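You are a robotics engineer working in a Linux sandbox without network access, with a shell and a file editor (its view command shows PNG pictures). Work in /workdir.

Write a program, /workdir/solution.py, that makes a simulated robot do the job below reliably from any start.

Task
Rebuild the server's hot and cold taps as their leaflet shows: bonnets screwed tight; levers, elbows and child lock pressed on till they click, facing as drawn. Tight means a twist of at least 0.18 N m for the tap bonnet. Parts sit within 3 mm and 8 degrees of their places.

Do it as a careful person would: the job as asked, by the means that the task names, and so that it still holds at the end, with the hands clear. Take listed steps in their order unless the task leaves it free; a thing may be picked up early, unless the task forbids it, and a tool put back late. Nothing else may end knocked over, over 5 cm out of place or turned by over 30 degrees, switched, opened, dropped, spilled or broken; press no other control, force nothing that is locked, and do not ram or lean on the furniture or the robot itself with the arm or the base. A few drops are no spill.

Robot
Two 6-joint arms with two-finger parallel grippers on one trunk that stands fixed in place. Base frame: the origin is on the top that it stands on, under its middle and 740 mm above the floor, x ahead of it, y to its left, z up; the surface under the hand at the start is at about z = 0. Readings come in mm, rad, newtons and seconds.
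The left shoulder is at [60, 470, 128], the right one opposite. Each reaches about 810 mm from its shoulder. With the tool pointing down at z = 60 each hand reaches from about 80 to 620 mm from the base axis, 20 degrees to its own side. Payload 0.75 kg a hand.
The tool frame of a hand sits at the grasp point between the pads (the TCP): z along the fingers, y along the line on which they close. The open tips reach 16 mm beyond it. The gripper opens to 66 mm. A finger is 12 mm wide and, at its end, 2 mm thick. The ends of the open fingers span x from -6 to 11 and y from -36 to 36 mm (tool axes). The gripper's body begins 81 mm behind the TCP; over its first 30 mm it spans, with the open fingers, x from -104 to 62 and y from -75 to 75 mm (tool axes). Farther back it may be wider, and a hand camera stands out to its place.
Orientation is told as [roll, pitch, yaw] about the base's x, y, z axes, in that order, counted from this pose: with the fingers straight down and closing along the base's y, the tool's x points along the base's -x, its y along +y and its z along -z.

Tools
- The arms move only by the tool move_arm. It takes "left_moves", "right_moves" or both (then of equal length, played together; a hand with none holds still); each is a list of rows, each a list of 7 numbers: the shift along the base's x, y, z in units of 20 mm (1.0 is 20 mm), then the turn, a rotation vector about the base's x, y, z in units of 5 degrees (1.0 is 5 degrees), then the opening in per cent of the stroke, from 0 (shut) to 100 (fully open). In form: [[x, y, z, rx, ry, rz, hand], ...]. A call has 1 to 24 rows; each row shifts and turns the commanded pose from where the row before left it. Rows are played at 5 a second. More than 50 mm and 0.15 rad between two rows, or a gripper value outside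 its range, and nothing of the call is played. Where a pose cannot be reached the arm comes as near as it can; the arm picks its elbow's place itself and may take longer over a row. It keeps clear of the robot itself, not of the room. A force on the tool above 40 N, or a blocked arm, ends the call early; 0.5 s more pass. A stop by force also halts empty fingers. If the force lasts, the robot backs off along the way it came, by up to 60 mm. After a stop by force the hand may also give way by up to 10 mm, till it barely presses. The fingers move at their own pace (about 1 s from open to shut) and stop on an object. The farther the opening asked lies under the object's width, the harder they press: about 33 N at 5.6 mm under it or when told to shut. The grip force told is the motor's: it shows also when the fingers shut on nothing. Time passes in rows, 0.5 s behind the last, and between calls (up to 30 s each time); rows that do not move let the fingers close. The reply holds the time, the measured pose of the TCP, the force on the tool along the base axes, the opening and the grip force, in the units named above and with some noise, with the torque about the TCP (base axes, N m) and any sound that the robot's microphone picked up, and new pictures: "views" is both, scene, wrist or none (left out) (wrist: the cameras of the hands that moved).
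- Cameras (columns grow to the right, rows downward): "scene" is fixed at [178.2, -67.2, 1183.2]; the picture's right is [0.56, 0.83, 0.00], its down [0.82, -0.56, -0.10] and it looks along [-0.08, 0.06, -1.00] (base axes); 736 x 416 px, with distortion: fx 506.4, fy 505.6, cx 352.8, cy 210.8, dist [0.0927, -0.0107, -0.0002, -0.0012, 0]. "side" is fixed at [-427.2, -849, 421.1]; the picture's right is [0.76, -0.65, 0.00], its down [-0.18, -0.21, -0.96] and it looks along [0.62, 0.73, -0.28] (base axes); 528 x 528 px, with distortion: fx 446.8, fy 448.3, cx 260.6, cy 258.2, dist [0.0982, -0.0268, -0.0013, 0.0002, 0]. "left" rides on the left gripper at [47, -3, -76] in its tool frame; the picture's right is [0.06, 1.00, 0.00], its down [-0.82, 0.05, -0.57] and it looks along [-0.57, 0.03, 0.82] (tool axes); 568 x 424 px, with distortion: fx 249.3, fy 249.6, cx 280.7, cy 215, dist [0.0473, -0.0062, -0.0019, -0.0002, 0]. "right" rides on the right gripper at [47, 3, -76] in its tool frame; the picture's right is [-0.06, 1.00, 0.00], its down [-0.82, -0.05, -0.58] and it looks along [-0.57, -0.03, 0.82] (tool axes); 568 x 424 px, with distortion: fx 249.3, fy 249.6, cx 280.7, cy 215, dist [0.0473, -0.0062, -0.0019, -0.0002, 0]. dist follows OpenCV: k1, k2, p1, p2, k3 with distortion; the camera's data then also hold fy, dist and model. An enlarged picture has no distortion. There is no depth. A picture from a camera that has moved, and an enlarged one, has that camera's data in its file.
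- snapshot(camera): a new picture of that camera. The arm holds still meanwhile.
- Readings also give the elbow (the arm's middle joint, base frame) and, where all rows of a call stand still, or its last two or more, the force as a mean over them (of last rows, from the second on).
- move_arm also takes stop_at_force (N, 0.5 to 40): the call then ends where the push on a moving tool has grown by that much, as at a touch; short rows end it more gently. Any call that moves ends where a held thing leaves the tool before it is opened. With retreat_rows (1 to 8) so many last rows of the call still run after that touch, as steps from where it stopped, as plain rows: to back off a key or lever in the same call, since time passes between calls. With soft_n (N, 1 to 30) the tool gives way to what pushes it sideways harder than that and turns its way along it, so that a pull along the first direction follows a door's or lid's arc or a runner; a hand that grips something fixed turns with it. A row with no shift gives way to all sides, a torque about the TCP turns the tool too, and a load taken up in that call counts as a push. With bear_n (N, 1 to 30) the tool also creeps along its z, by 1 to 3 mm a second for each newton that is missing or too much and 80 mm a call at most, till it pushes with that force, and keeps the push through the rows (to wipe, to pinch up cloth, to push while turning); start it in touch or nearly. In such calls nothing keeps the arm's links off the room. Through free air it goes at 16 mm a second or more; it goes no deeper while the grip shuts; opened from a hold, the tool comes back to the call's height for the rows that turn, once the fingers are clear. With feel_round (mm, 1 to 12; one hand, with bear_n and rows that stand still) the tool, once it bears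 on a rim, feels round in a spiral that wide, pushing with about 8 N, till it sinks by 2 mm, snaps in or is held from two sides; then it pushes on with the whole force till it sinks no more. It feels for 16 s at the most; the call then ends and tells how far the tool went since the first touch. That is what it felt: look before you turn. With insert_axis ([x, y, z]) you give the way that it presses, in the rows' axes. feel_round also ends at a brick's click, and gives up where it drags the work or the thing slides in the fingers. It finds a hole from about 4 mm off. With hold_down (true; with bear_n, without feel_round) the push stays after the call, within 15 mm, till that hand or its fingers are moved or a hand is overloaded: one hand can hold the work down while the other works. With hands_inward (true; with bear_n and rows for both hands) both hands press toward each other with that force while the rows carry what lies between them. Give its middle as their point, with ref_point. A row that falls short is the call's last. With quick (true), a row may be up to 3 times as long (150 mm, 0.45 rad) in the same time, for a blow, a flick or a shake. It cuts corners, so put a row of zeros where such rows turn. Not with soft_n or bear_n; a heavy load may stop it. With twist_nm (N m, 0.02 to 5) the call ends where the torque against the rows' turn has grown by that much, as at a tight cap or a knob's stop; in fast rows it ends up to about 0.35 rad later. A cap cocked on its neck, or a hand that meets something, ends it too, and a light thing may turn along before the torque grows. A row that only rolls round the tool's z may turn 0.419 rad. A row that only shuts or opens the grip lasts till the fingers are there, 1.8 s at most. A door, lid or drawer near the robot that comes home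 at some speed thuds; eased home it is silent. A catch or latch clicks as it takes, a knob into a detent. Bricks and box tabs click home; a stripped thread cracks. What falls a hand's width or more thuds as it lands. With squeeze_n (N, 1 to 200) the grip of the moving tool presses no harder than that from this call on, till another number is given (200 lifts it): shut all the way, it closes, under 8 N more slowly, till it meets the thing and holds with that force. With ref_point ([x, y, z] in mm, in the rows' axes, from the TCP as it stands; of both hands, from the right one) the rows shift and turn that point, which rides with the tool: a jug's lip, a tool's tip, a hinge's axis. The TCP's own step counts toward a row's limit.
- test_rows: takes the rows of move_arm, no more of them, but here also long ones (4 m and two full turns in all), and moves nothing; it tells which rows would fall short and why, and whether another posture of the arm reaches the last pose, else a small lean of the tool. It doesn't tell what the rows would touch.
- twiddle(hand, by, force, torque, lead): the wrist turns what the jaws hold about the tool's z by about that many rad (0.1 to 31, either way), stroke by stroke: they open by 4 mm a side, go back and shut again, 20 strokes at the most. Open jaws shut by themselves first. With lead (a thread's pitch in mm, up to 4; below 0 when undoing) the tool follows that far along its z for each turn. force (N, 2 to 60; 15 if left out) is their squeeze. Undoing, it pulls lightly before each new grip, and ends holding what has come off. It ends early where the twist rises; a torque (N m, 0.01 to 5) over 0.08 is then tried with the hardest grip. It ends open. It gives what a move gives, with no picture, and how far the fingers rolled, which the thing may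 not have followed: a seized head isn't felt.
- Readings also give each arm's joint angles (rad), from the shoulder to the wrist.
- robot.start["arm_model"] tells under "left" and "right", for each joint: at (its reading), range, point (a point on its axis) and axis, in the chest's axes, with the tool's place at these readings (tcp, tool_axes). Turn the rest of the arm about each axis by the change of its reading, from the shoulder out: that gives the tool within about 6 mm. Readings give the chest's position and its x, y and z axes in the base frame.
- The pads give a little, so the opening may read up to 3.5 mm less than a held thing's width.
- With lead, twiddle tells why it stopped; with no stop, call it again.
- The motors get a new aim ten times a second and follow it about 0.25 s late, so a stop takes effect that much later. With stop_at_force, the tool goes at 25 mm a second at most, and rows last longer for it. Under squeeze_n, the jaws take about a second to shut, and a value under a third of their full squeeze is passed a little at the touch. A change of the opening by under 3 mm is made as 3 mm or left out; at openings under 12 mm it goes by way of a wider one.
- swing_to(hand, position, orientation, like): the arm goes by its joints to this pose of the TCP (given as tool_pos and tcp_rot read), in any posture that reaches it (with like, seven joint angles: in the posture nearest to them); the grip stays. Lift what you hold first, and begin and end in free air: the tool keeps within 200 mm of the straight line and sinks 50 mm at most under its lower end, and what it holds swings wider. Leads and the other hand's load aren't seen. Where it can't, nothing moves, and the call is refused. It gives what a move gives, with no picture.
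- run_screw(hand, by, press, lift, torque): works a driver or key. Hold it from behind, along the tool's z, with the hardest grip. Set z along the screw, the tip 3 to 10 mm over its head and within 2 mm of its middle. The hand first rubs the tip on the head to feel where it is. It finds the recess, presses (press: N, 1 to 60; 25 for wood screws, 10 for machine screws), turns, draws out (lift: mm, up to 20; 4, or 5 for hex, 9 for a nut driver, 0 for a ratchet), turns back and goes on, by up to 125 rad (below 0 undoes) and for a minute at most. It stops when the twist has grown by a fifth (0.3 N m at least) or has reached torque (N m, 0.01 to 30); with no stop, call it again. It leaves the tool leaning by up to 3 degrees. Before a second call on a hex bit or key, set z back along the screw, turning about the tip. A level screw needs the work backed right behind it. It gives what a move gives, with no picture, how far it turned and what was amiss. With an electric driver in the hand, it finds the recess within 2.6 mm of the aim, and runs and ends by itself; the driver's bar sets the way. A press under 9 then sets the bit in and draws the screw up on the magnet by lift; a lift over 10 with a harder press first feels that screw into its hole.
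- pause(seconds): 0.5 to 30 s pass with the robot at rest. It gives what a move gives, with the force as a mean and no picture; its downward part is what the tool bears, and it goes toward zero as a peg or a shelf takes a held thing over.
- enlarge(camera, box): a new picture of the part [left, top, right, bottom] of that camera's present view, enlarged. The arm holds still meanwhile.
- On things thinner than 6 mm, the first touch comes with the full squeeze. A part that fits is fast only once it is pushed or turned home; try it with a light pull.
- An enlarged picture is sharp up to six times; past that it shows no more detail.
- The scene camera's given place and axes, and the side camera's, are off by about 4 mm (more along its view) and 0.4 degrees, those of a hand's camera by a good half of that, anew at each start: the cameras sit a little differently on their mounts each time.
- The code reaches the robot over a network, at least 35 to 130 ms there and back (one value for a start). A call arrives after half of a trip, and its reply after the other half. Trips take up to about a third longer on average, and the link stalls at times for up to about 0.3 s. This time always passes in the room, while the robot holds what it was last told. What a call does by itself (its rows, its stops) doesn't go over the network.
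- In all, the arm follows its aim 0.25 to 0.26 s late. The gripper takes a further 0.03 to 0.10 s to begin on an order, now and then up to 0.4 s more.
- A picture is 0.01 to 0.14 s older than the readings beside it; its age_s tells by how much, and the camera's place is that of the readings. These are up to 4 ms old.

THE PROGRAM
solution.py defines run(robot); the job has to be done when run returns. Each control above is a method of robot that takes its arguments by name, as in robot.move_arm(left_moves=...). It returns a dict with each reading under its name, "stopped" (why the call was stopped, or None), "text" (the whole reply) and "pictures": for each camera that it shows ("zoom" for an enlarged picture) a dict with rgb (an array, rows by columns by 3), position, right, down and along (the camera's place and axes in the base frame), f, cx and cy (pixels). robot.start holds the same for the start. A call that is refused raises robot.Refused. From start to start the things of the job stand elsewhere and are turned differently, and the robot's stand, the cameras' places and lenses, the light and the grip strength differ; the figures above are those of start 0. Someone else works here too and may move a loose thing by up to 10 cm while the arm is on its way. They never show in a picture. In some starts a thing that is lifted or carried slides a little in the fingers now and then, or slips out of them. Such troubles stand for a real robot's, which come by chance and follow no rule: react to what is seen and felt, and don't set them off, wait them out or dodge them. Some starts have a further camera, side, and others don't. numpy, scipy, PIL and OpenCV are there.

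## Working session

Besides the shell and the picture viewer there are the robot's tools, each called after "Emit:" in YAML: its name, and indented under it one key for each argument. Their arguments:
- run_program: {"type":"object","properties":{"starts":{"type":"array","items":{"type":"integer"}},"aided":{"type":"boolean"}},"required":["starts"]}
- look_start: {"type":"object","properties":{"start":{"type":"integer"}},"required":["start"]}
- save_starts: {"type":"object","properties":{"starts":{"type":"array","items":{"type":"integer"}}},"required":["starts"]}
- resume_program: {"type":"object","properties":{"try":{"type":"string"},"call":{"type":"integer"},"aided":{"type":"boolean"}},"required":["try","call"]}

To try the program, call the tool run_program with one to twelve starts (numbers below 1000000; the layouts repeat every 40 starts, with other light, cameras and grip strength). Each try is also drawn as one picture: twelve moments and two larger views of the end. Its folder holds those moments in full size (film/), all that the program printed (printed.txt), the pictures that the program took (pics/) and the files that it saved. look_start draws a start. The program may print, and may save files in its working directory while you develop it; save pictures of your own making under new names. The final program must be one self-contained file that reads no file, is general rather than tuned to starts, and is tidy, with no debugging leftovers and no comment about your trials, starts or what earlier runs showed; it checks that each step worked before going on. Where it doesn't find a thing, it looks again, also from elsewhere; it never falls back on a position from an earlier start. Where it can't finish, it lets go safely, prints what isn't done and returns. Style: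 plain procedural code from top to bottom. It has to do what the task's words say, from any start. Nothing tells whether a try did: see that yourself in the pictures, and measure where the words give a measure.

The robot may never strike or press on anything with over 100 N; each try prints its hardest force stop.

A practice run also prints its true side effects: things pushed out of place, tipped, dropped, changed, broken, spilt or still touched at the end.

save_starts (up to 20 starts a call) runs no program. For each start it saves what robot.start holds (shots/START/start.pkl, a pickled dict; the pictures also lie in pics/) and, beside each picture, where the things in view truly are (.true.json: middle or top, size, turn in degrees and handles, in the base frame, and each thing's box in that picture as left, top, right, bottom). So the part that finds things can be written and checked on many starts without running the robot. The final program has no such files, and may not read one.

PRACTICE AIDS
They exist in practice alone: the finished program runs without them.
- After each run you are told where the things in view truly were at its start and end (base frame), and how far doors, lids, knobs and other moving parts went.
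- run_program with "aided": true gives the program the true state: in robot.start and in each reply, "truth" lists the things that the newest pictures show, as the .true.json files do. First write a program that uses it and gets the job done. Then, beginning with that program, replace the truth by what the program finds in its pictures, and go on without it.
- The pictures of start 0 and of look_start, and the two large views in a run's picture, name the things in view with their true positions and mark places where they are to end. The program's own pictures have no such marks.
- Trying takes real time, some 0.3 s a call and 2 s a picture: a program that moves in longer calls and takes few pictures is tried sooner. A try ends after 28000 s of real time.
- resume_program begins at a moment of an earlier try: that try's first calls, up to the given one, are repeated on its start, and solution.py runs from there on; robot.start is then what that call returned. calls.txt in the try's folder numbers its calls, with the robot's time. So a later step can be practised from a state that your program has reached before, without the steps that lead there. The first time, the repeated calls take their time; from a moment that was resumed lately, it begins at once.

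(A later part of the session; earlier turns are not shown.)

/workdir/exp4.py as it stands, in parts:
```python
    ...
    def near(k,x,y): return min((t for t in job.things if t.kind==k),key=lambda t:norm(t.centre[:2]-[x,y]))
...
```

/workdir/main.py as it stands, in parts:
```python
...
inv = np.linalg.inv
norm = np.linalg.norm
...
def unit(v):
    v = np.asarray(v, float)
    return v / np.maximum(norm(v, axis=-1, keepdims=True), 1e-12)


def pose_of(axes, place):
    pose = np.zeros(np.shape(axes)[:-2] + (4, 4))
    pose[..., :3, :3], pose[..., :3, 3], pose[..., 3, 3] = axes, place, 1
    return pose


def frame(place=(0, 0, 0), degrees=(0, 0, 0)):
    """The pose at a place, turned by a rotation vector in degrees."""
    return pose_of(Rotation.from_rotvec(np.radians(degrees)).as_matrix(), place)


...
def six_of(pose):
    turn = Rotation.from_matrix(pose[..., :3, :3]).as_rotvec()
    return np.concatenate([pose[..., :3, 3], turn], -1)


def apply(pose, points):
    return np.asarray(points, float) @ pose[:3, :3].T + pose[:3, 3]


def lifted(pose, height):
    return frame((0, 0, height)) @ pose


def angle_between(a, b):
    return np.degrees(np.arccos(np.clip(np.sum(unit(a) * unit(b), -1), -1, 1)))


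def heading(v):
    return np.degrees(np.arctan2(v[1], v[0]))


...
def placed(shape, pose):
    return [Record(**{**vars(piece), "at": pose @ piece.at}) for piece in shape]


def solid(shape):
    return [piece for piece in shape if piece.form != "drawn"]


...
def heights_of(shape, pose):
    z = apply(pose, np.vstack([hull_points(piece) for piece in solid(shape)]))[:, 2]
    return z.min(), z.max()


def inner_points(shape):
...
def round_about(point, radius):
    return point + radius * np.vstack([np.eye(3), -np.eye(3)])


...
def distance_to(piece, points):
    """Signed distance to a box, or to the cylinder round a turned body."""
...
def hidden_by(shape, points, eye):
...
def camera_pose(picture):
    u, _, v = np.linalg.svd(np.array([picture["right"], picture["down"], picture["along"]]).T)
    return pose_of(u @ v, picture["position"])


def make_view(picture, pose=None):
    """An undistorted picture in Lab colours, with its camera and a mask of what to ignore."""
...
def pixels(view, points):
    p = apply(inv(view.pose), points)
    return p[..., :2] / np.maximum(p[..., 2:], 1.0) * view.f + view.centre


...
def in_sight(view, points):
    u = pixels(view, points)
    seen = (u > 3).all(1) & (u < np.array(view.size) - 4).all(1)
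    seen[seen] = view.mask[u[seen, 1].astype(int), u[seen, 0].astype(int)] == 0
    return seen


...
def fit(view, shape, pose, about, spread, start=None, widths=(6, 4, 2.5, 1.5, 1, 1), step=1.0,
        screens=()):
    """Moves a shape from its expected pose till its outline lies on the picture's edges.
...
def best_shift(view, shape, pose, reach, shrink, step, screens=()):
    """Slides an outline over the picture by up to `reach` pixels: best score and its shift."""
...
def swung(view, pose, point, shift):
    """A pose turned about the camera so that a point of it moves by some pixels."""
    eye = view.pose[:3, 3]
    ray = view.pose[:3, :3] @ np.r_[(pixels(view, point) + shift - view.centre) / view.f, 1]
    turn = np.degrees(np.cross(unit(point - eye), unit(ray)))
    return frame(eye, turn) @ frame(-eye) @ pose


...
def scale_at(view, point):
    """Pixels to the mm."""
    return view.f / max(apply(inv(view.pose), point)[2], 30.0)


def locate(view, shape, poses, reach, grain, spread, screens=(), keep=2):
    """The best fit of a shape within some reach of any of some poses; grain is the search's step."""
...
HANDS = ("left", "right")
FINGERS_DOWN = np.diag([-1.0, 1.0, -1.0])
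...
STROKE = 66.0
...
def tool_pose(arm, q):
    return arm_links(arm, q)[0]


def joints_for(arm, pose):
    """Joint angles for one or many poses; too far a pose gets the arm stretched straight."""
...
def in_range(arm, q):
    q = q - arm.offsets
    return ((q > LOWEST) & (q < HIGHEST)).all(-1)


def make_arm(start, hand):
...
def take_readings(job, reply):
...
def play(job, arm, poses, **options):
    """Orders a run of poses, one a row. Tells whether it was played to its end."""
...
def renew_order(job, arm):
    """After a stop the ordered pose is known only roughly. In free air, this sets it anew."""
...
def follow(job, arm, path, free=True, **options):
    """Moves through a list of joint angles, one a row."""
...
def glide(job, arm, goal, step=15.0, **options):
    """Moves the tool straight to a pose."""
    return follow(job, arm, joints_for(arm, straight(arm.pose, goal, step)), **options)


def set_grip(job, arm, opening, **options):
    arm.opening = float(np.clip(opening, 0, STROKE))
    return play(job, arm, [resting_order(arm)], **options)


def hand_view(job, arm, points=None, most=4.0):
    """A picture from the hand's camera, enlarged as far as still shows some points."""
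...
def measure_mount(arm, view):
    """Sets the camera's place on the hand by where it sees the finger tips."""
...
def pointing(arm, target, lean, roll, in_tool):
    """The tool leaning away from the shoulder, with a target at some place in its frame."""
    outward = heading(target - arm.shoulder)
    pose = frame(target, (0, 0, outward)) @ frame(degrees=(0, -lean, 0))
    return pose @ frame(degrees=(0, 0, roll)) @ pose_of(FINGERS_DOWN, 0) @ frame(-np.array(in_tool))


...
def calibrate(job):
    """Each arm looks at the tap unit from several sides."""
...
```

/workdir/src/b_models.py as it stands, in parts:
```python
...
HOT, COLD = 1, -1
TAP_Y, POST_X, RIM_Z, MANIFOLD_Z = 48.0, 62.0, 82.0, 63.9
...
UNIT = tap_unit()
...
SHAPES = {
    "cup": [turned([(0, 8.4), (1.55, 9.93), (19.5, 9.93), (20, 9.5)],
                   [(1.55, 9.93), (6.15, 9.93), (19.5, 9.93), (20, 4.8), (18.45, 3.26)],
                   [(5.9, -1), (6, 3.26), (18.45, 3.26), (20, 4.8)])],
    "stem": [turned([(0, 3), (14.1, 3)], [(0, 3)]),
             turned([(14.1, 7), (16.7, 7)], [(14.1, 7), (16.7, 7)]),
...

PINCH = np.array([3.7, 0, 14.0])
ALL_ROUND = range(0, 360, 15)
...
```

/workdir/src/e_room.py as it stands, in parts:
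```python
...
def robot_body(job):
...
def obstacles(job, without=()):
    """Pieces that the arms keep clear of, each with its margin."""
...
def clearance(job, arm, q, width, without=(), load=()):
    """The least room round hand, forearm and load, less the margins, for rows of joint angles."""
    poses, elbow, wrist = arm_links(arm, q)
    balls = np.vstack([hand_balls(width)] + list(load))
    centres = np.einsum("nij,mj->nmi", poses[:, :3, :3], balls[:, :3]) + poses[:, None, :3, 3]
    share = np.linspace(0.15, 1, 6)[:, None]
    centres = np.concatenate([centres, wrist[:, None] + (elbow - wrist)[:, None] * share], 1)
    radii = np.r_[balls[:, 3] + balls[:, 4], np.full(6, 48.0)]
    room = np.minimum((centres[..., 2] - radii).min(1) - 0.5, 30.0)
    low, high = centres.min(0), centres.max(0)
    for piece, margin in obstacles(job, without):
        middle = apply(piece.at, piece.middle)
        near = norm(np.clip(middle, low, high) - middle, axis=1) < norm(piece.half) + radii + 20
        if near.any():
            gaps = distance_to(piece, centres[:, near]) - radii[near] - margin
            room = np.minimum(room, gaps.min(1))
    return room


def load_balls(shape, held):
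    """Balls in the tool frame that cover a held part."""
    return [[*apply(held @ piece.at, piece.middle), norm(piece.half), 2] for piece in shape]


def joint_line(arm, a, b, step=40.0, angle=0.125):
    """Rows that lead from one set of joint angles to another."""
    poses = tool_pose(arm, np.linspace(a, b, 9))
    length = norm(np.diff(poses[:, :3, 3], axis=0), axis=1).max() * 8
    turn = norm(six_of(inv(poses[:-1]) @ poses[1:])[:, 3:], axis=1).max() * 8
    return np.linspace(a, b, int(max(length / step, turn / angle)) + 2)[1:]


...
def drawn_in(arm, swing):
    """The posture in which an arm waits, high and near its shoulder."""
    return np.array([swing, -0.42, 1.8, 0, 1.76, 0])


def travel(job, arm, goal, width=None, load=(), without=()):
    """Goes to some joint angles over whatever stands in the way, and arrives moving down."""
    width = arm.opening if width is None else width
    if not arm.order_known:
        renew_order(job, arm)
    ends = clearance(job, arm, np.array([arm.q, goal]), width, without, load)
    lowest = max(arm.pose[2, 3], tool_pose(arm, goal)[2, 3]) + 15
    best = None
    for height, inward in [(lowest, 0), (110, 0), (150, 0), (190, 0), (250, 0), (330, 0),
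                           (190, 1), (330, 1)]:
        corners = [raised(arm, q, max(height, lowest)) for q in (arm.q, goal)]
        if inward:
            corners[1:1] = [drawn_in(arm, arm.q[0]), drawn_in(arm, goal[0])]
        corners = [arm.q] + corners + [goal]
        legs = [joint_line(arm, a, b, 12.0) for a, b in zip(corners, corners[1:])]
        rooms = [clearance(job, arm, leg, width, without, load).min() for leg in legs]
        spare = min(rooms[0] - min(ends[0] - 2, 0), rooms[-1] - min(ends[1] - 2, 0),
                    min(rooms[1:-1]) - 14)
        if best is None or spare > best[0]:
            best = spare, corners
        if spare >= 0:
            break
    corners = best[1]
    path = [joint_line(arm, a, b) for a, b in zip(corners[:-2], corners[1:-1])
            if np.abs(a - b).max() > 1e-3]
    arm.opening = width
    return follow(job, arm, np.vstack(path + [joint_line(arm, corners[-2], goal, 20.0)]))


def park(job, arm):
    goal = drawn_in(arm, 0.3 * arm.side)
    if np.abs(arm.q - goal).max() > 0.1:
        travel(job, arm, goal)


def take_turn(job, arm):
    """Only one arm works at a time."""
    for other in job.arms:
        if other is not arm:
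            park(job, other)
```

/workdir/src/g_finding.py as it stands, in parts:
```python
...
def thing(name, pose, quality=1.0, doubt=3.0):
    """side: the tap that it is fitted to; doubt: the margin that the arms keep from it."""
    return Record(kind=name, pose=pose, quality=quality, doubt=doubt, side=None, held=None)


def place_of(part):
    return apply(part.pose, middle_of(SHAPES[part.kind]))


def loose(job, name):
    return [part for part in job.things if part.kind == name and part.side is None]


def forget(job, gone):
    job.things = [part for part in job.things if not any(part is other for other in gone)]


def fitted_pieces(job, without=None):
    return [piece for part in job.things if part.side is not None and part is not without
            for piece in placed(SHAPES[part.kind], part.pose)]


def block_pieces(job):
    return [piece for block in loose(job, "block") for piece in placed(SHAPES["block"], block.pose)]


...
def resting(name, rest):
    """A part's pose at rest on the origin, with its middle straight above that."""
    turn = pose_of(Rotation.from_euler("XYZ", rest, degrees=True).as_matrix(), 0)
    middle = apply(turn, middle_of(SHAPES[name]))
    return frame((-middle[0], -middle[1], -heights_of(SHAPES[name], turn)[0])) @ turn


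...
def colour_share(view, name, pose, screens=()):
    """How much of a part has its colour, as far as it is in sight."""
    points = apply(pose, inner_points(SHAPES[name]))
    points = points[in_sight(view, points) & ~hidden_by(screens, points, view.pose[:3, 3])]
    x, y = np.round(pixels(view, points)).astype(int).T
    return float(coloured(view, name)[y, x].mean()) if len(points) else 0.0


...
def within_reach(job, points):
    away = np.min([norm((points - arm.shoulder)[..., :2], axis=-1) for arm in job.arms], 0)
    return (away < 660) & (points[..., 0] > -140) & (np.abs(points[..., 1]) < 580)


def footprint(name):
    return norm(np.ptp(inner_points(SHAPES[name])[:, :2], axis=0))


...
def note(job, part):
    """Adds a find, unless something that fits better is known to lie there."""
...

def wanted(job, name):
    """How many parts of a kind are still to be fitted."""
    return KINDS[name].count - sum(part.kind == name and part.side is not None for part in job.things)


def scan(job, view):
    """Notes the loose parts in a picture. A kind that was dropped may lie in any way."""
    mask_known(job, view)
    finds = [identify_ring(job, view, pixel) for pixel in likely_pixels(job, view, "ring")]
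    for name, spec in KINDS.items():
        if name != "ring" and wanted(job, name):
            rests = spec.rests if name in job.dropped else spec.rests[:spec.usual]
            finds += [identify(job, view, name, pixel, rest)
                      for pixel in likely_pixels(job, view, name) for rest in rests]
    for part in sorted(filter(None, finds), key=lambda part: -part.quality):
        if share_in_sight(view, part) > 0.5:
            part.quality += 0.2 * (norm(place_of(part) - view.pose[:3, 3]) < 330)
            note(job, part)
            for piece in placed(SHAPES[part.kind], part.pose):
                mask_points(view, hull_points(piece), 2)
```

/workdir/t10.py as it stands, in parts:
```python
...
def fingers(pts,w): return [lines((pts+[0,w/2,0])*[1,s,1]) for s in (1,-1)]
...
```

```bash
cd /workdir && python - <<'E'
p='src/b_models.py'; s=open(p).read()
a=s.index('PINCH = np.array'); 
s=s[:a]+'''PINCH, TIP = np.array([3.7, 0, 14.0]), np.array([3.7, 0, 16.0])
UPRIGHT, LYING, INVERTED = (0, 0, 0), (0, 90, 0), (180, 0, 0)
ANY_HUE = (-180, 540)


def hold(point, width, turns=range(0, 360, 15), axis=(0, 0, 1)):
    """Frames in a part, with y along the line on which the fingers close, and its width there."""
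    return Record(frames=[frame(point, np.multiply(axis, turn)) for turn in turns], width=width)


def kind(sides, colour, rests, holds, seat, mouth, let_go, squeeze, **more):
    """colour: the range of its lightness, chroma and hue.
    rests: the ways it can rest on a top, as turns about its x, y and z; the usual ones lead.
    seat, mouth, let_go: its underside's height when home, at the first touch and when released.
    clear: the height from which it has to come straight down.
    stir, lead: the circling and the offset toward the camera with which it is put in.
    top: the height on it where it is pressed home, and the fingers' opening for that.
    """
    usual = dict(usual=1, x=0.0, round=True, soft=False, clear=mouth, stir=0.6, lead=0.0, top=None)
    return Record(sides=sides, colour=np.array(colour), rests=rests, holds=holds, seat=seat,
                  mouth=mouth, let_go=let_go, squeeze=squeeze, **{**usual, **more})


def lever_kind(side, colour, tilt):
    return kind([side], colour, [UPRIGHT, (180, -tilt, 0), (90, 0, -2.5), (-90, 0, 2.5)],
                [hold((0, 0, 9), 22, (0, 180, -15, 15, 165, 195)),
                 hold((-18, 0, 5.2), 10.5, (90, -90), (1, 0, 0))],
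                95, 108.2, 99, 15, round=False, top=(18.8, 13))


# In the leaflet's order.
KINDS = {
    "cup": kind([HOT, COLD], [(15, 101), (12, 150), (160, 215)], [UPRIGHT, LYING, INVERTED],
                [hold((0, 0, 15), 19.8)], 50, RIM_Z, 73, 5, soft=True, stir=1.2, lead=0.7),
    "stem": kind([HOT, COLD], [(0, 72), (0, 19), ANY_HUE], [UPRIGHT, (0, 96.7, 0)],
                 [hold((0, 0, 32), 6), hold((0, 0, 45), 6)], 56, 70, 60, 10, clear=RIM_Z),
    "spring": kind([HOT, COLD], [(0, 101), (0, 24), ANY_HUE], [UPRIGHT, LYING],
                   [hold((0, 0, 9.5), 12.6)], 72.7, 108, 90, 8, usual=2),
    "ring": kind([HOT, COLD], [(0, 55), (0, 15), ANY_HUE], [UPRIGHT],
                 [hold((0, 0, -4.5), 35.35), hold((0, 0, 2.9), 36.2)], 66, RIM_Z, 76, 200, clear=108),
    "bonnet": kind([HOT, COLD], [(55, 101), (0, 21), ANY_HUE], [UPRIGHT, LYING, INVERTED],
                   [hold((0, 0, 12), 37)], 71, 88, 78, 12, clear=108),
    "elbow": kind([HOT, COLD], [(15, 90), (46, 150), (39, 68)],
                  [(90, 0, -5.3), (-90, 0, 5.3), UPRIGHT],
                  [hold((0, 0, 15), 18, (0, 180)), hold((9.9, 0, 20.35), 37.8, (90, 270)),
                   hold((0, 0, 14), 28, (90, -90), (1, 0, 0))],
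                  64, 76, 67, 6, usual=2, x=POST_X, round=False, soft=True, top=(28, 0)),
    "red lever": lever_kind(HOT, [(15, 95), (22, 150), (5, 43)], 18),
    "blue lever": lever_kind(COLD, [(10, 101), (11, 150), (240, 305)], 12.5),
    "lock": kind([HOT], [(45, 101), (14, 150), (88, 120)], [UPRIGHT, LYING, INVERTED],
                 [hold((0, 0, 6.5), 18)], 114, 121, 117, 12, top=(13.6, 0)),
}
'''
open(p,'w').write(s)

p='src/g_finding.py'; s=open(p).read()
s=s.replace('''    """side: the tap that it is fitted to; doubt: the margin that the arms keep from it."""
    return Record(kind=name, pose=pose, quality=quality, doubt=doubt, side=None, held=None)''','''    """side: the tap that it is on; doubt: the margin that the arms keep; near: seen from close by."""
    return Record(kind=name, pose=pose, quality=quality, doubt=doubt, side=None, near=False)''')
a=s.index('def wanted'); b=s.index('def scan(')
s=s[:a]+'''def wanted(job, name):
    """The taps that still lack a part of some kind."""
    served = [part.side for part in job.things if part.kind == name]
    return [side for side in KINDS[name].sides if side not in served]


'''+s[b:]
s=s.replace('''            part.quality += 0.2 * (norm(place_of(part) - view.pose[:3, 3]) < 330)
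            note(job, part)''','''            if any(norm(place_of(part) - place) < 12 for place in job.found_empty):
                part.quality = 0.5
            part.near = norm(place_of(part) - view.pose[:3, 3]) < 280
            part.quality += 0.2 * part.near
            note(job, part)''')
open(p,'w').write(s)
E
cat > src/h_planning.py <<'E'


# ---------------------------------------------------------------------------------- planning

ROOM_FOR_FINGERS = 9.0
RELAY_COST = 3.0


def seat_of(job, name, side, height=None, turn=0):
    """The pose of a fitted part, or of one held over its place."""
    spec = KINDS[name]
    height = spec.seat if height is None else height
    return job.unit @ frame((spec.x, side * TAP_Y, height), (0, 0, turn))


def nearest_arm(job, point):
    return min(job.arms, key=lambda arm: norm(point - arm.shoulder))


def cheapest(plans):
    return min(plans, key=lambda plan: plan.cost, default=Record(cost=np.inf))


def imagined(job, things):
    return Record(**{**vars(job), "things": things})


def posture_costs(job, arm, poses, width, without, rise):
    """How awkward it is to come down to some tool poses; infinite where it can't be done."""
    low, high = joints_for(arm, poses), joints_for(arm, lifted(poses, rise))
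    costs = np.full(len(poses), np.inf)
    ok = in_range(arm, low) & in_range(arm, high) & (high[:, 2] > 0.42)
    if ok.any():
        low, high = low[ok], high[ok]
        room = clearance(job, arm, np.vstack(np.linspace(low, high, 4)), width, without).reshape(4, -1)
        lean = angle_between(poses[ok, :3, 2], [0, 0, -1])
        cost = ((lean / 35) ** 2 + (low[:, 5] / 2.2) ** 2 + (low[:, 3] / 1.0) ** 2
                + (np.maximum(0.8 - high[:, 2], 0) / 0.3) ** 2 + np.maximum(low[:, 4] - 1.95, 0) * 3
                + 1.5 * np.exp(-room[:3].min(0).clip(-2) / 3) + 1.5 * np.exp(-room[3].clip(0) / 6)
                + 3 * np.maximum(-room.min(0), 0))
        costs[ok] = np.where(room.min(0) > -1.5, cost, np.inf)
    for failed in job.failed_grips:
        apart = six_of(inv(failed) @ poses)
        costs += 4 * ((norm(apart[:, :3], axis=1) < 12) & (norm(apart[:, 3:], axis=1) < 0.4))
    return costs


def hover_height(part, grip):
    """How far over a grip the hand stops to look: clear of any part that may stand there."""
    top = heights_of(SHAPES[part.kind], part.pose)[1]
    return max(top + 25, 62) - apply(part.pose @ grip, PINCH)[2]


def ways_to_pick(job, arm, part, slants=(0,)):
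    """The grips that an arm can take on a part, as tool poses in its frame, the cheapest first."""
    ways, leans = [], np.arange(-180, 180, 7.5)
    from_above = pose_of(FINGERS_DOWN, 0) @ frame(-PINCH)
    leaning = np.array([frame(degrees=(0, lean, 0)) for lean in leans])
    for rank, way in enumerate(KINDS[part.kind].holds):
        options = []
        for start in way.frames:
            for slant in slants if abs((part.pose @ start)[2, 1]) < 0.2 else ():
                grips = start @ leaning @ frame(degrees=(slant, 0, 0)) @ from_above
                options += [Record(grip=grip, width=way.width, sort=(rank, lean, slant))
                            for grip, lean in zip(grips, leans) if (part.pose @ grip)[2, 2] < -0.55]
        if options:
            costs = posture_costs(job, arm, part.pose @ np.array([o.grip for o in options]),
                                  way.width + ROOM_FOR_FINGERS, [part],
                                  hover_height(part, options[0].grip))
            for option, cost in zip(options, costs):
                option.cost = cost + rank / 2 + abs(option.sort[2]) / 5
            ways += [option for option in options if option.cost < np.inf]
    return sorted(ways, key=lambda way: way.cost)


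def goal_costs(job, arm, part, grip, width, target):
    poses = target.poses @ grip
    costs = posture_costs(job, arm, poses, width + 7, [part], target.rise)
    return np.where(poses[:, 2, 2] < -0.35, costs + target.extra, np.inf)


def plan_move(job, arm, part, ways, target):
    """The best of some grips from which the arm can bring a part to one of a target's poses."""
    best, tried = Record(cost=np.inf), set()
    for way in ways:
        if way.cost + target.extra.min() >= best.cost:
            break
        if not (KINDS[part.kind].round and way.sort in tried):
            tried.add(way.sort)
            cost = way.cost + goal_costs(job, arm, part, way.grip, way.width, target).min()
            best = cheapest([best, Record(cost=cost, arm=arm, part=part, way=way, target=target)])
    return best


def tap_target(job, name, side):
    """The poses in which a part may be let go on its tap; a wrong heading costs extra."""
    spec, turns = KINDS[name], np.arange(-180, 180, 15)
    return Record(side=side, poses=np.array([seat_of(job, name, side, spec.let_go, t) for t in turns]),
                  extra=np.where(spec.round | (turns == 0), 0, 1.5 + np.abs(turns) / 90),
                  rise=spec.clear + 14 - spec.let_go)


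def plan_fitting(job, part, side):
    target = tap_target(job, part.kind, side)
    return cheapest(plan_move(job, arm, part, ways_to_pick(job, arm, part), target)
                    for arm in job.arms)


def free_spots(job, part, side):
    """A few places on the top, well apart, where a part for some tap can be put down."""
    spots = np.array([(x, y, 0.0) for x in range(0, 460, 20) for y in range(-340, 341, 20)])
    room = np.min([distance_to(piece, spots + [0, 0, height]) for height in (5, 100)
                   for piece, _ in obstacles(job, [part])], 0) - footprint(part.kind) / 2
    far = [norm((spots - nearest_arm(job, place).shoulder)[:, :2], axis=1)
           for place in (place_of(part), seat_of(job, part.kind, side)[:3, 3])]
    costs = np.maximum(np.abs(np.array(far) - 380) - 90, 0).sum(0) + 3 * np.maximum(70 - room, 0)
    chosen = []
    for i in np.argsort(costs):
        if room[i] > 25 and len(chosen) < 3 and all(norm(spots[i] - s) > 90 for s in chosen):
            chosen.append(spots[i])
    return chosen


def plan_relay(job, part, side):
    """Where to put a part down so that it can be fitted, or stood upright, more easily."""
    name, best, spots = part.kind, Record(cost=np.inf), free_spots(job, part, side)
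    ways = [ways_to_pick(job, arm, part) for arm in job.arms]
    if not any(ways):
        ways = [ways_to_pick(job, arm, part, (-20, -10, 10, 20)) for arm in job.arms]
    others = imagined(job, [other for other in job.things if other is not part])
    rests = sorted(KINDS[name].rests, key=lambda rest: -(resting(name, rest)[2] @ part.pose[2]))
    for rest in sorted(rests, key=lambda rest: rest != UPRIGHT) if spots and any(ways) else ():
        upness, poses, extra = resting(name, rest)[2, 2], [], []
        if best.cost < 15 or upness < -0.5:
            continue
        for spot in spots if rest == UPRIGHT else spots[:1]:
            for turn in range(0, 360, 30):
                poses.append(frame(spot, (0, 0, turn)) @ resting(name, rest))
                if turn == 0 or rest != UPRIGHT:
                    onward = plan_fitting(others, thing(name, poses[-1]), side).cost
                extra.append(RELAY_COST + min(onward, 12 - 4 * upness))
        target = Record(side=None, poses=np.array(poses), extra=np.array(extra), rise=40)
        best = cheapest([best] + [plan_move(job, arm, part, own, target)
                                  for arm, own in zip(job.arms, ways)])
    return best


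def likeliest(job, name):
    return sorted(loose(job, name), key=lambda part: -part.quality)[:len(wanted(job, name))]


def choose_plan(job, name):
    """The next move for the parts of one kind: which of them goes to which tap, and how."""
    sides = wanted(job, name)
    pairings = [[(part, side, plan_fitting(job, part, side))
                 for part, side in zip(likeliest(job, name), order)]
                for order in (sides, sides[::-1])[:len(sides)]]
    pairing = min(pairings, key=lambda pairs: sum(min(plan.cost, 12) for _, _, plan in pairs))
    for part, side, plan in sorted(pairing, key=lambda pair: pair[2].cost):
        if plan.cost > RELAY_COST + 1:
            plan = cheapest([plan, plan_relay(job, part, side)])
        if plan.cost < np.inf:
            return plan
    return None
E
cat > src/i_searching.py <<'E'


# --------------------------------------------------------------------------------- searching

SURE = 0.66


def scene_view(job, window=None):
    """The scene camera's picture, or a part of it, with that camera's place corrected."""
    if window is None:
        picture = job.robot.snapshot(camera="scene")["pictures"]["scene"]
    else:
        picture = job.robot.enlarge(camera="scene", box=window)["pictures"]["zoom"]
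    return make_view(picture, job.scene_shift @ camera_pose(picture))


def find_unit(job, view):
    poses = [frame((x, y, 0), (0, 0, turn))
             for x in (120, 260, 400) for y in (-130, 0, 130) for turn in range(-16, 17, 8)]
    found = locate(view, UNIT, poses, 90, 3, (15, 15, 0.1, 0.01, 0.01, 5), keep=4)
    if found.quality > 0.55 and found.count > 200:
        job.unit = found.pose


def find_leaflet(job, view):
    poses = [frame((x, y, 0), (0, 0, turn))
             for x in (400, 520) for y in (-150, 0, 150) for turn in range(-15, 16, 3)]
    found = locate(view, SHAPES["leaflet"], poses, 90, 6, (15, 15, 0.1, 0.01, 0.01, 5), keep=5)
    if found.quality > 0.65 and found.count > 50:
        forget(job, loose(job, "leaflet"))
        job.things.append(thing("leaflet", found.pose, doubt=10))


def find_fixtures(job):
    """Finds the tap unit and the leaflet roughly: from above, or else with the hands' cameras."""
    for arm in [None] + job.arms:
        if arm:
            take_turn(job, arm)
            travel(job, arm, drawn_in(arm, -0.8 * arm.side))
        view = hand_view(job, arm) if arm else scene_view(job)
        if job.unit is None:
            find_unit(job, view)
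        if not loose(job, "leaflet"):
            find_leaflet(job, view)
        if job.unit is not None and loose(job, "leaflet"):
            break
    return job.unit is not None


def align_scene(job):
    """Corrects the scene camera's place by the tap unit, which the arms have measured."""
    view = scene_view(job)
    found = locate(view, UNIT, [job.unit], 25, 2, (15, 15, 5, 0.5, 0.5, 2))
    if found.quality > 0.55:
        job.scene_shift = job.unit @ inv(found.pose)
        view.pose = job.scene_shift @ view.pose
        find_leaflet(job, view)
    return view


def go_look(job, arm, point, distance):
    """Brings the open hand's camera to where it has a free sight of a point and round it."""
    take_turn(job, arm)
    poses = np.array([pointing(arm, point, lean, roll, (12, 0, distance))
                      for lean in range(-30, 46, 15) for roll in range(-150, 151, 30)])
    q, around = joints_for(arm, poses), round_about(point, 16)[[0, 1, 3, 4]]
    costs = posture_costs(job, arm, poses, STROKE, (), 0) + 0.3 * np.abs(q[:, 5] - arm.q[5])
    screens = placed(UNIT, job.unit) + robot_body(job)
    for i in np.argsort(costs):
        if costs[i] <= costs.min() + 6 and point[2] < MANIFOLD_Z:
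            costs[i] += 1.5 * hidden_by(screens, around, (poses[i] @ arm.mount)[:3, 3]).sum()
    return costs.min() < np.inf and travel(job, arm, q[costs.argmin()], STROKE)


def look_closer(job, part, arm=None):
    """Replaces a find by what a close picture shows there."""
    place = place_of(part)
    arm = arm or nearest_arm(job, place)
    arrived = go_look(job, arm, place, 100)
    forget(job, [part])
    if arrived:
        scan(job, hand_view(job, arm, round_about(place, 65)))
    if not any(norm(place_of(other) - place) < 20 for other in loose(job, part.kind)):
        job.found_empty.append(place)


def table_spots(job):
    """Points on the top where a part may lie."""
    spots = np.array([(x, y, 10.0) for x in range(-120, 630, 30) for y in range(-540, 541, 30)])
    free = within_reach(job, spots)
    for piece in robot_body(job) + placed(UNIT[:1], job.unit):
        free &= distance_to(piece, spots) > 4
    for leaflet in loose(job, "leaflet"):
        x, y, _ = apply(inv(leaflet.pose), spots).T
        free &= (x < 0) | (np.abs(y) > 215)
    return spots[free]


def unseen_in(view, spots):
    seen = [in_sight(view, spots + offset) for offset in round_about(np.zeros(3), 12)]
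    return spots[~np.all(seen, 0)]


def missing(job, names):
    return [name for name in names
            if sum(part.quality > SURE for part in loose(job, name)) < len(wanted(job, name))]


def search(job, names):
    """Looks for parts of some kinds: from above, then with the hands where that view is blocked,
    then with the hands all over the top."""
    for arm in job.arms:
        park(job, arm)
    spots = hidden = table_spots(job)
    size, u = np.array(job.scene.size), pixels(job.scene, spots)
    for corner in np.ndindex(4, 4):
        low = np.array(corner) / 3 * 0.7 * size
        if ((u > low) & (u < low + 0.3 * size)).all(1).sum() > 3:
            view = scene_view(job, [int(x) for x in np.r_[low, low + 0.3 * size]])
            scan(job, view)
            hidden = unseen_in(view, hidden)
    for name in names:
        for part in likeliest(job, name):
            if part.quality <= SURE:
                look_closer(job, part)
    for unseen in (hidden, spots):
        while len(unseen) and missing(job, names):
            crowd = (norm(unseen[:, None] - unseen, axis=2) < 80).sum(1)
            spot = unseen[np.argmax(crowd * np.exp(-norm(unseen - job.unit[:3, 3], axis=1) / 120))]
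            arm = nearest_arm(job, spot)
            if go_look(job, arm, spot, 150):
                view = hand_view(job, arm, round_about(spot, 100))
                scan(job, view)
                unseen = unseen_in(view, unseen)
            unseen = unseen[norm(unseen - spot, axis=1) > 35]
        job.dropped.update(missing(job, names))
    for name in KINDS:
        surplus = sorted(loose(job, name), key=lambda part: -part.quality)[len(wanted(job, name)):]
        forget(job, [part for part in surplus if part.quality < 0.75])
E
cat > src/j_handling.py <<'E'


# ---------------------------------------------------------------------------------- handling

def miss(arm, goal):
    """How far the pinch lies from where it should: across, and up or down."""
    error = apply(arm.pose, PINCH) - apply(goal, PINCH)
    return norm(error[:2]), abs(error[2])


def settle(job, arm, goal, across=0.7, along=1.2):
    """Corrects the tool's place a few times. Tells whether it ends at least fairly near."""
    for _ in range(5):
        if np.less(miss(arm, goal), (across, along)).all() or not glide(job, arm, goal, 6.0):
            break
    return np.less(miss(arm, goal), (across + 1.5, along + 2)).all()


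def withdraw(job, arm, height=35):
    glide(job, arm, lifted(arm.pose, height), 8)
    if not arm.order_known:
        renew_order(job, arm)


def look_at_part(job, arm, part, reach, screens=()):
    """Fits a loose part anew in a close picture. Tells whether it is still there."""
    shape, middle = SHAPES[part.kind], place_of(part)
    view = hand_view(job, arm, round_about(middle, footprint(part.kind) / 2 + 15 + reach))
    screens = solid(placed(UNIT, job.unit)) + list(screens)
    screens += block_pieces(job) if part.kind != "ring" else []
    found = locate(view, shape, [part.pose], reach, 0.6, (4, 4, 2, 0.6, 0.6, 4), screens)
    if found.quality < 0.3 or colour_share(view, part.kind, found.pose, screens) < 0.2:
        return False
    part.pose = found.pose
    return True


def held_shape(arm, plan):
    """Rubber is flattened between the fingers."""
    share = min(arm.width / plan.way.width, 1.0) if KINDS[plan.part.kind].soft else 1.0
    flatten = inv(plan.held) @ np.diag([1, max(share, 0.5), 1, 1]) @ plan.held
    return placed(SHAPES[plan.part.kind], flatten)


def look_in_hand(job, plan, more=()):
    """Fits the held part anew: it may have slid between the pads, or swung about them.
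    Returns the picture, which also shows some more points, or None if the part is gone."""
    arm, part = plan.arm, plan.part
    shape, about = held_shape(arm, plan), arm.pose @ frame(PINCH)
    points = apply(arm.pose @ plan.held, inner_points(SHAPES[part.kind]))
    view = hand_view(job, arm, np.vstack([points, round_about(about[:3, 3], 28), *more]))
    scale, widths = scale_at(view, about[:3, 3]), (9, 6, 4, 2.5, 1.5, 1, 1)
    found = fit(view, shape, arm.pose @ plan.held, about, (1, 0.3, 1.5, 1.5, 3, 1.5), None, widths, 0.6)
    if found.quality < 0.85 * plan.quality:
        trials = []
        for swing in range(-32, 33, 8):
            for depth in (-5, 0, 5):
                pose = about @ frame((0, 0, depth), (0, swing, 0)) @ frame(-PINCH) @ plan.held
                score, shift = best_shift(view, shape, pose, 4 * scale, max(1, round(scale / 2)), 1.0)
                trials.append((score, swung(view, pose, about[:3, 3], shift)))
        for _, pose in sorted(trials, key=lambda trial: -trial[0])[:3]:
            other = fit(view, shape, pose, about, (2, 0.6, 2.5, 2, 5, 2), None, widths, 0.6)
            if other.quality > found.quality + 0.05:
                found = other
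    if found.quality < (0.42 if part.kind == "ring" else 0.3) or arm.width < 0.4 * plan.way.width:
        return None
    plan.held, plan.quality = inv(arm.pose) @ found.pose, (plan.quality + found.quality) / 2
    return view


def close_on(job, plan):
    """Shuts the fingers on the part. A ring can't bear their least squeeze, so it gets a width."""
    arm, part = plan.arm, plan.part
    if part.kind == "ring":
        set_grip(job, arm, plan.way.width + job.ring_trim, squeeze_n=200)
    else:
        set_grip(job, arm, 0, squeeze_n=KINDS[part.kind].squeeze)
    plan.held, plan.quality = inv(arm.pose) @ part.pose, 0.75
    plan.held[1, 3] -= apply(plan.held @ plan.way.grip, PINCH)[1]


def pick(job, plan):
    """Takes up a part. Tells whether it is in the hand."""
    arm, part, way = plan.arm, plan.part, plan.way
    take_turn(job, arm)
    hover = hover_height(part, way.grip)
    top = heights_of(SHAPES[part.kind], part.pose)[1] - apply(part.pose @ way.grip, PINCH)[2]
    plan.start = part.pose @ way.grip
    done = travel(job, arm, joints_for(arm, lifted(plan.start, hover)), way.width + ROOM_FOR_FINGERS)
    for height, reach in ((top + 8, 12), (1.5, 4)):
        if done and not look_at_part(job, arm, part, reach):
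            part.near = False
            withdraw(job, arm, 15)
            return False
        plan.start = part.pose @ way.grip
        done = done and glide(job, arm, lifted(plan.start, height), 6)
    if not (done and settle(job, arm, plan.start)):
        job.failed_grips.append(plan.start)
        part.near = False
        withdraw(job, arm, hover)
        return False
    close_on(job, plan)
    closed = arm.width
    forget(job, [part])
    for height, step in ((12, 3), (hover, 8)):
        glide(job, arm, lifted(plan.start, height), step)
    if look_in_hand(job, plan):
        return True
    if part.kind == "ring":
        job.ring_trim += np.clip(way.width + 0.3 - closed, -0.2, 0.15)
    else:
        job.failed_grips.append(plan.start)
    put_back(job, plan)
    return False


def put_back(job, plan):
    """Lets go of whatever is in the hand where the part was taken up, and counts it as lost."""
    arm, part = plan.arm, plan.part
    if arm.width > 1.5:
        above = lifted(plan.start, hover_height(part, plan.way.grip))
        if norm(miss(arm, above)) < 10 or travel(job, arm, joints_for(arm, above), load=load_of(plan)):
            glide(job, arm, lifted(plan.start, 3), 5, free=False)
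    set_grip(job, arm, plan.way.width + ROOM_FOR_FINGERS)
    withdraw(job, arm)
    job.dropped.add(part.kind)
    job.things.append(thing(part.kind, part.pose))


def load_of(plan):
    """Balls (as for the hand) that cover the held part."""
    return [[*apply(plan.held @ piece.at, piece.middle), norm(piece.half), 2]
            for piece in SHAPES[plan.part.kind]]


def carry(job, plan):
    """Brings the held part over its target. Returns the pose that it is to get, or None."""
    arm, target = plan.arm, plan.target
    for _ in range(4):
        held = plan.held
        costs = goal_costs(job, arm, plan.part, inv(held), arm.width, target)
        if costs.min() == np.inf:
            break
        goal = target.poses[costs.argmin()]
        above = lifted(goal @ inv(held), target.rise)
        arrived = travel(job, arm, joints_for(arm, above), load=load_of(plan))
        plan.view = look_in_hand(job, plan, [round_about(goal[:3, 3], 70)])
        if plan.view is None:
            break
        if arrived and norm(six_of(inv(held) @ plan.held)[3:]) < 0.12:
            return goal
    return None


def unit_shift(job, view, point, screens=()):
    """The small motion by which a picture shows the unit off its place, near some point."""
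    found = fit(view, UNIT, job.unit, frame(point), (3, 3, 1.5, 0.4, 0.4, 0.4),
                screens=fitted_pieces(job) + list(screens))
    return found.pose @ inv(job.unit) if found.quality > 0.35 else np.eye(4)


def stir_down(job, arm, start, goal, radius, rows=20):
    """Lowers the tool in small circles, so that the held part's edge doesn't stick on a rim."""
    share = np.arange(1, rows + 1) / rows
    angle, size = np.arange(rows) * 2 * np.pi / 5, radius * np.minimum(1, 2 * (1 - share))
    places = start[:3, 3] + np.outer(share, goal[:3, 3] - start[:3, 3])
    places[:, :2] += size[:, None] * np.c_[np.cos(angle), np.sin(angle)]
    path = joints_for(arm, pose_of(np.tile(goal[:3, :3], (rows, 1, 1)), places))
    return follow(job, arm, path, free=False)


def insert(job, plan, goal):
    """Lowers the held part onto its tap, aiming by what the hand's camera shows."""
    arm, spec, point = plan.arm, KINDS[plan.part.kind], goal[:3, 3]

    def aim(height):
        screens = placed(SHAPES[plan.part.kind], arm.pose @ plan.held)
        lead = spec.lead * unit(np.cross(arm.pose[:3, 1], [0, 0, -1]))
        seen = unit_shift(job, plan.view, point, screens) @ goal
        return frame(lead + [0, 0, height - spec.let_go]) @ seen @ inv(plan.held)

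    for height in sorted({spec.clear + 4, spec.mouth + 4}, reverse=True):
        glide(job, arm, aim(height), 6)
        plan.view = look_in_hand(job, plan, [round_about(point, 40)])
        if plan.view is None:
            withdraw(job, arm)
            return False
    start = aim(spec.mouth + 1.5)
    glide(job, arm, start, 3)
    settle(job, arm, start, 0.5, 1.5)
    stir_down(job, arm, start, lifted(start, spec.let_go - spec.mouth - 1.5), spec.stir)
    plan.part.pose = arm.pose @ plan.held
    set_grip(job, arm, plan.way.width + 8)
    withdraw(job, arm)
    return True


def put_down(job, plan, goal):
    arm, part, pose = plan.arm, plan.part, goal @ inv(plan.held)
    glide(job, arm, lifted(pose, 6), 6)
    settle(job, arm, lifted(pose, 6), 2, 1.5)
    glide(job, arm, lifted(pose, -0.5), 1.5, free=False)
    set_grip(job, arm, plan.way.width + ROOM_FOR_FINGERS + 4)
    withdraw(job, arm, 45)
    job.dropped.add(part.kind)
    job.things.append(thing(part.kind, goal))


def move_part(job, plan):
    """Carries out a plan. Tells whether the part was let go at its target."""
    if not pick(job, plan):
        return False
    goal = carry(job, plan)
    if goal is not None and plan.target.side is None:
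        put_down(job, plan, goal)
    elif goal is None or not insert(job, plan, goal):
        put_back(job, plan)
        return False
    return True
E
cat > src/k_fastening.py <<'E'


# --------------------------------------------------------------------------------- fastening

STIFFNESS = np.array([43, 265, 227, 10, 37, 10.4])
THREAD_PITCH = 2.0
ROLL_RANGE = 140.0


def inspect(job, arm, part, side, heights):
    """Fits a part on a tap at some heights. Sets its pose, and tells whether it was seen there."""
    spec, shape = KINDS[part.kind], SHAPES[part.kind]
    point = seat_of(job, part.kind, side, max(spec.seat + 10, 78))[:3, 3]
    if not go_look(job, arm, point, 65):
        return False
    view = hand_view(job, arm, round_about(point, 42 if spec.round else 60))
    turn = 0 if spec.round else turn_of(job, part)
    others = imagined(job, [other for other in job.things if other is not part])
    expected = placed(shape, seat_of(job, part.kind, side, heights[0], turn))
    view.pose = inv(unit_shift(others, view, point, expected)) @ view.pose
    screens = placed(UNIT, job.unit) + fitted_pieces(others)
    poses = [seat_of(job, part.kind, side, height, turn + more) for height in heights
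             for more in ((0,) if spec.round else range(-40, 41, 8))]
    spread = (0.4, 0.4, 2, 1.5, 1.5, 1) if spec.round else (1, 1, 2, 3, 3, 5)
    found = locate(view, shape, poses, 0, 0.6, spread, screens, keep=3)
    part.pose, part.quality = found.pose, found.quality
    return found.quality > 0.4 and colour_share(view, part.kind, found.pose, screens) > 0.4


def turn_of(job, part):
    return heading((inv(job.unit) @ part.pose)[:3, 0])


def rise_of(job, part):
    """How far a part on a tap stands over its seat."""
    return (inv(job.unit) @ part.pose)[2, 3] - KINDS[part.kind].seat


def over(arm, point, roll, in_tool=PINCH):
    """The tool on a point, as upright as the arm's reach allows."""
    for lean in range(0, 30, 2):
        if joints_for(arm, pointing(arm, point + [0, 0, 25], lean, 0, in_tool))[2] > 0.45:
            break
    return pointing(arm, point, lean, roll, in_tool)


def come_down_on(job, arm, part, height, roll, opening, in_tool=PINCH):
    """Brings the tool to some height on a fitted part's axis. Returns that point, or None."""
    point = seat_of(job, part.kind, part.side)[:3, 3] + [0, 0, height]
    top = max(heights_of(SHAPES[part.kind], part.pose)[1], 108 * (part.kind == "bonnet"))
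    above = np.array([0, 0, top + 14 - point[2]])
    take_turn(job, arm)
    if not travel(job, arm, joints_for(arm, over(arm, point + above, roll, in_tool)), opening):
        return None
    point = apply(unit_shift(job, hand_view(job, arm, round_about(point, 60)), point), point)
    goal = over(arm, point, roll, in_tool)
    for rise in (min(above[2], 18) / 2, 0):
        glide(job, arm, lifted(goal, rise), 5)
    if settle(job, arm, goal):
        return point
    withdraw(job, arm)
    return None


def twist(job, arm, point, first, last, sink=0.0):
    """Rolls the tool about the upright through a point. Returns by how much the wrist then lags."""
    count = int(abs(last - first) / 7.5) + 1
    poses = [over(arm, point - [0, 0, sink * share], first + (last - first) * share)
             for share in np.arange(1, count + 1) / count]
    path = joints_for(arm, np.array(poses))
    follow(job, arm, path, free=False)
    return path[-1, 5] - arm.q[5]


def screw_down(job, part):
    """Runs a bonnet down with a light grip, then tightens it in small steps with a hard one."""
    arm = nearest_arm(job, part.pose[:3, 3])
    for _ in range(10):
        rise = rise_of(job, part)
        free_turn = min((rise - 0.6) / THREAD_PITCH * 360, 2 * ROLL_RANGE)
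        point = come_down_on(job, arm, part, rise + 10.5, ROLL_RANGE, 46)
        if point is None:
            continue
        tight = False
        if free_turn > 40:
            set_grip(job, arm, 0, squeeze_n=12)
            twist(job, arm, point, ROLL_RANGE, ROLL_RANGE - free_turn, free_turn / 360 * THREAD_PITCH)
        else:
            set_grip(job, arm, 0, squeeze_n=200)
            roll = ROLL_RANGE
            while not tight and roll > -ROLL_RANGE:
                lag = twist(job, arm, point, roll, roll - (step := 5 if roll == ROLL_RANGE or lag < 0.015 else 1.5))
                roll, tight = roll - step, lag > 0.04
                point = point - [0, 0, step / 360 * THREAD_PITCH]
        set_grip(job, arm, 46)
        withdraw(job, arm)
        if not inspect(job, arm, part, part.side, [KINDS["bonnet"].seat + rise - d for d in (1, 0, 2)]):
            return False
        if tight:
            return rise_of(job, part) < 1.5
    return False


def align(job, part):
    """Turns a lever or an elbow on its post till it faces as drawn."""
    spec, arm = KINDS[part.kind], nearest_arm(job, part.pose[:3, 3])
    way = spec.holds[0]
    for _ in range(4):
        turn = turn_of(job, part)
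        if abs(turn) < 3:
            return True
        last = heading(job.unit[:3, 0]) - heading(part.pose[:3, 3] - arm.shoulder)
        last = min(last + np.arange(-360, 361, 180), key=lambda roll: abs(roll + 0.6 * turn))
        first, last = last + turn, np.clip(last, -160, 160)
        height = rise_of(job, part) + way.frames[0][2, 3]
        point = come_down_on(job, arm, part, height, first, way.width + 12)
        if point is not None:
            set_grip(job, arm, 0, squeeze_n=min(spec.squeeze, 10))
            twist(job, arm, point, first, last)
            set_grip(job, arm, way.width + 12)
            withdraw(job, arm)
            part.pose = part.pose @ frame(degrees=(0, 0, last - first))
        if not inspect(job, arm, part, part.side, [spec.seat + 1]):
            return False
    return abs(turn_of(job, part)) < 6


def press(job, part):
    """Pushes on a part, harder each time, till it clicks."""
    arm, (height, opening) = nearest_arm(job, part.pose[:3, 3]), KINDS[part.kind].top
    point = come_down_on(job, arm, part, height + 4, 0, opening, TIP)
    if point is None:
        return False
    clicks = job.clicks
    touching = glide(job, arm, over(arm, point - [0, 0, 6], 0, TIP), 1.5, free=False)
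    orders = joints_for(arm, arm.order)
    nudged = tool_pose(arm, arm.q + 1e-4 * np.eye(6)) @ np.r_[TIP, 1]
    per_newton = (apply(arm.pose, TIP)[2] - nudged[:, 2]) / 0.1 / STIFFNESS
    for force in (12, 18, 24, 30, 36):
        if touching and job.clicks == clicks:
            shares = np.array([0.4, 0.7, 0.9, 1, 1, 1, 1, 1, 1, 0.5, 0])[:, None]
            touching = play(job, arm, tool_pose(arm, orders + shares * force * per_newton))
    withdraw(job, arm, 25)
    return job.clicks > clicks


def fasten(job, part):
    if part.kind == "bonnet":
        return screw_down(job, part)
    if KINDS[part.kind].top is None:
        return True
    for _ in range(3):
        if (KINDS[part.kind].round or align(job, part)) and press(job, part):
            part.pose = seat_of(job, part.kind, part.side)
            return True
        inspect(job, nearest_arm(job, part.pose[:3, 3]), part, part.side, [KINDS[part.kind].seat + 1])
    return False
E
cat > src/l_job.py <<'E'


# ----------------------------------------------------------------------------------- the job

def install(job, name):
    """Fits and fastens the parts of one kind. Tells whether all of them are home."""
    spec, searches = KINDS[name], 0
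    for _ in range(30):
        if not wanted(job, name):
            return True
        if not loose(job, name):
            if searches == 3:
                break
            searches += 1
            search(job, [name])
            continue
        plan = choose_plan(job, name)
        unsure = [part for part in ([plan.part] if plan else likeliest(job, name)) if not part.near]
        if unsure:
            look_closer(job, unsure[0], plan and plan.arm)
        elif plan is None:
            print(f"No grip reaches the {name}.")
            break
        elif move_part(job, plan) and plan.target.side:
            part, side = plan.part, plan.target.side
            loose_by = 6 if name == "bonnet" else 1 if spec.top else 0
            if not inspect(job, plan.arm, part, side, [spec.seat + loose_by]):
                job.dropped.add(name)
                continue
            part.side, part.doubt = side, 0.5
            job.things.append(part)
            if not fasten(job, part):
                print(f"The {name} could not be fastened.")
                break
    return False


def prepare(job):
    """Measures cameras and arms, and finds the things."""
    for arm in job.arms:
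        measure_mount(arm, make_view(job.robot.start["pictures"][arm.hand]))
        renew_order(job, arm)
        drawn, parked = drawn_in(arm, arm.q[0]), drawn_in(arm, 0.3 * arm.side)
        follow(job, arm, np.vstack([joint_line(arm, arm.q, drawn), joint_line(arm, drawn, parked)]))
    if not (find_fixtures(job) and calibrate(job)):
        print("The tap unit was not found.")
        return False
    for arm in job.arms:
        park(job, arm)
    job.scene = align_scene(job)
    search(job, list(KINDS))
    return True


def run(robot):
    job = Record(robot=robot, arms=[make_arm(robot.start, hand) for hand in HANDS], unit=None,
                 things=[], scene=None, scene_shift=np.eye(4), dropped=set(), found_empty=[],
                 failed_grips=[], ring_trim=0.0, clicks=0)
    take_readings(job, robot.start)
    to_do = list(KINDS)
    if prepare(job):
        while to_do and install(job, to_do[0]):
            to_do.pop(0)
    for arm in job.arms:
        park(job, arm)
    print("Not done: " + ", ".join(to_do) if to_do else "Both taps are rebuilt.")
E
python - <<'E'
p='/workdir/src/e_room.py'; s=open(p).read()
a=s.index('def load_balls'); b=s.index('def joint_line'); s=s[:a]+s[b:]
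s=s.replace("    room = np.minimum((centres[..., 2] - radii).min(1) - 0.5, 30.0)\n","    room = (centres[..., 2] - radii).min(1) - 0.5\n    room = np.clip(room, None, np.minimum(10 * room, 30.0))\n")
s=s.replace("def travel(job, arm, goal, width=None, load=(), without=()):","def travel(job, arm, goal, opening=None, load=()):")
s=s.replace("    width = arm.opening if width is None else width\n","    width = max(arm.width, opening or 0)\n")
s=s.replace("np.array([arm.q, goal]), width, without, load)","np.array([arm.q, goal]), width, (), load)").replace("leg, width, without, load).min()","leg, width, (), load).min()")
s=s.replace("    arm.opening = width\n","    arm.opening = arm.opening if opening is None else opening\n")
open(p,'w').write(s)
E
python build.py && python -c "import main" && sed -n 60,112p src/e_room.py
```

```text
        higher = joints_for(arm, frame(inward * back + [0, 0, height - pose[2, 3]]) @ pose)
        if higher[2] > min(q[2] - 0.05, 0.5):
            break
    return np.clip(higher, LOWEST + arm.offsets, HIGHEST + arm.offsets)


def drawn_in(arm, swing):
    """The posture in which an arm waits, high and near its shoulder."""
    return np.array([swing, -0.42, 1.8, 0, 1.76, 0])


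def travel(job, arm, goal, opening=None, load=()):
    """Goes to some joint angles over whatever stands in the way, and arrives moving down."""
    width = max(arm.width, opening or 0)
    if not arm.order_known:
        renew_order(job, arm)
    ends = clearance(job, arm, np.array([arm.q, goal]), width, (), load)
    lowest = max(arm.pose[2, 3], tool_pose(arm, goal)[2, 3]) + 15
    best = None
    for height, inward in [(lowest, 0), (110, 0), (150, 0), (190, 0), (250, 0), (330, 0),
                           (190, 1), (330, 1)]:
        corners = [raised(arm, q, max(height, lowest)) for q in (arm.q, goal)]
        if inward:
            corners[1:1] = [drawn_in(arm, arm.q[0]), drawn_in(arm, goal[0])]
        corners = [arm.q] + corners + [goal]
        legs = [joint_line(arm, a, b, 12.0) for a, b in zip(corners, corners[1:])]
        rooms = [clearance(job, arm, leg, width, (), load).min() for leg in legs]
        spare = min(rooms[0] - min(ends[0] - 2, 0), rooms[-1] - min(ends[1] - 2, 0),
                    min(rooms[1:-1]) - 14)
        if best is None or spare > best[0]:
            best = spare, corners
        if spare >= 0:
            break
    corners = best[1]
    path = [joint_line(arm, a, b) for a, b in zip(corners[:-2], corners[1:-1])
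            if np.abs(a - b).max() > 1e-3]
    arm.opening = arm.opening if opening is None else opening
    return follow(job, arm, np.vstack(path + [joint_line(arm, corners[-2], goal, 20.0)]))


def park(job, arm):
    goal = drawn_in(arm, 0.3 * arm.side)
    if np.abs(arm.q - goal).max() > 0.1:
        travel(job, arm, goal)


def take_turn(job, arm):
    """Only one arm works at a time."""
    for other in job.arms:
        if other is not arm:
            park(job, other)
```

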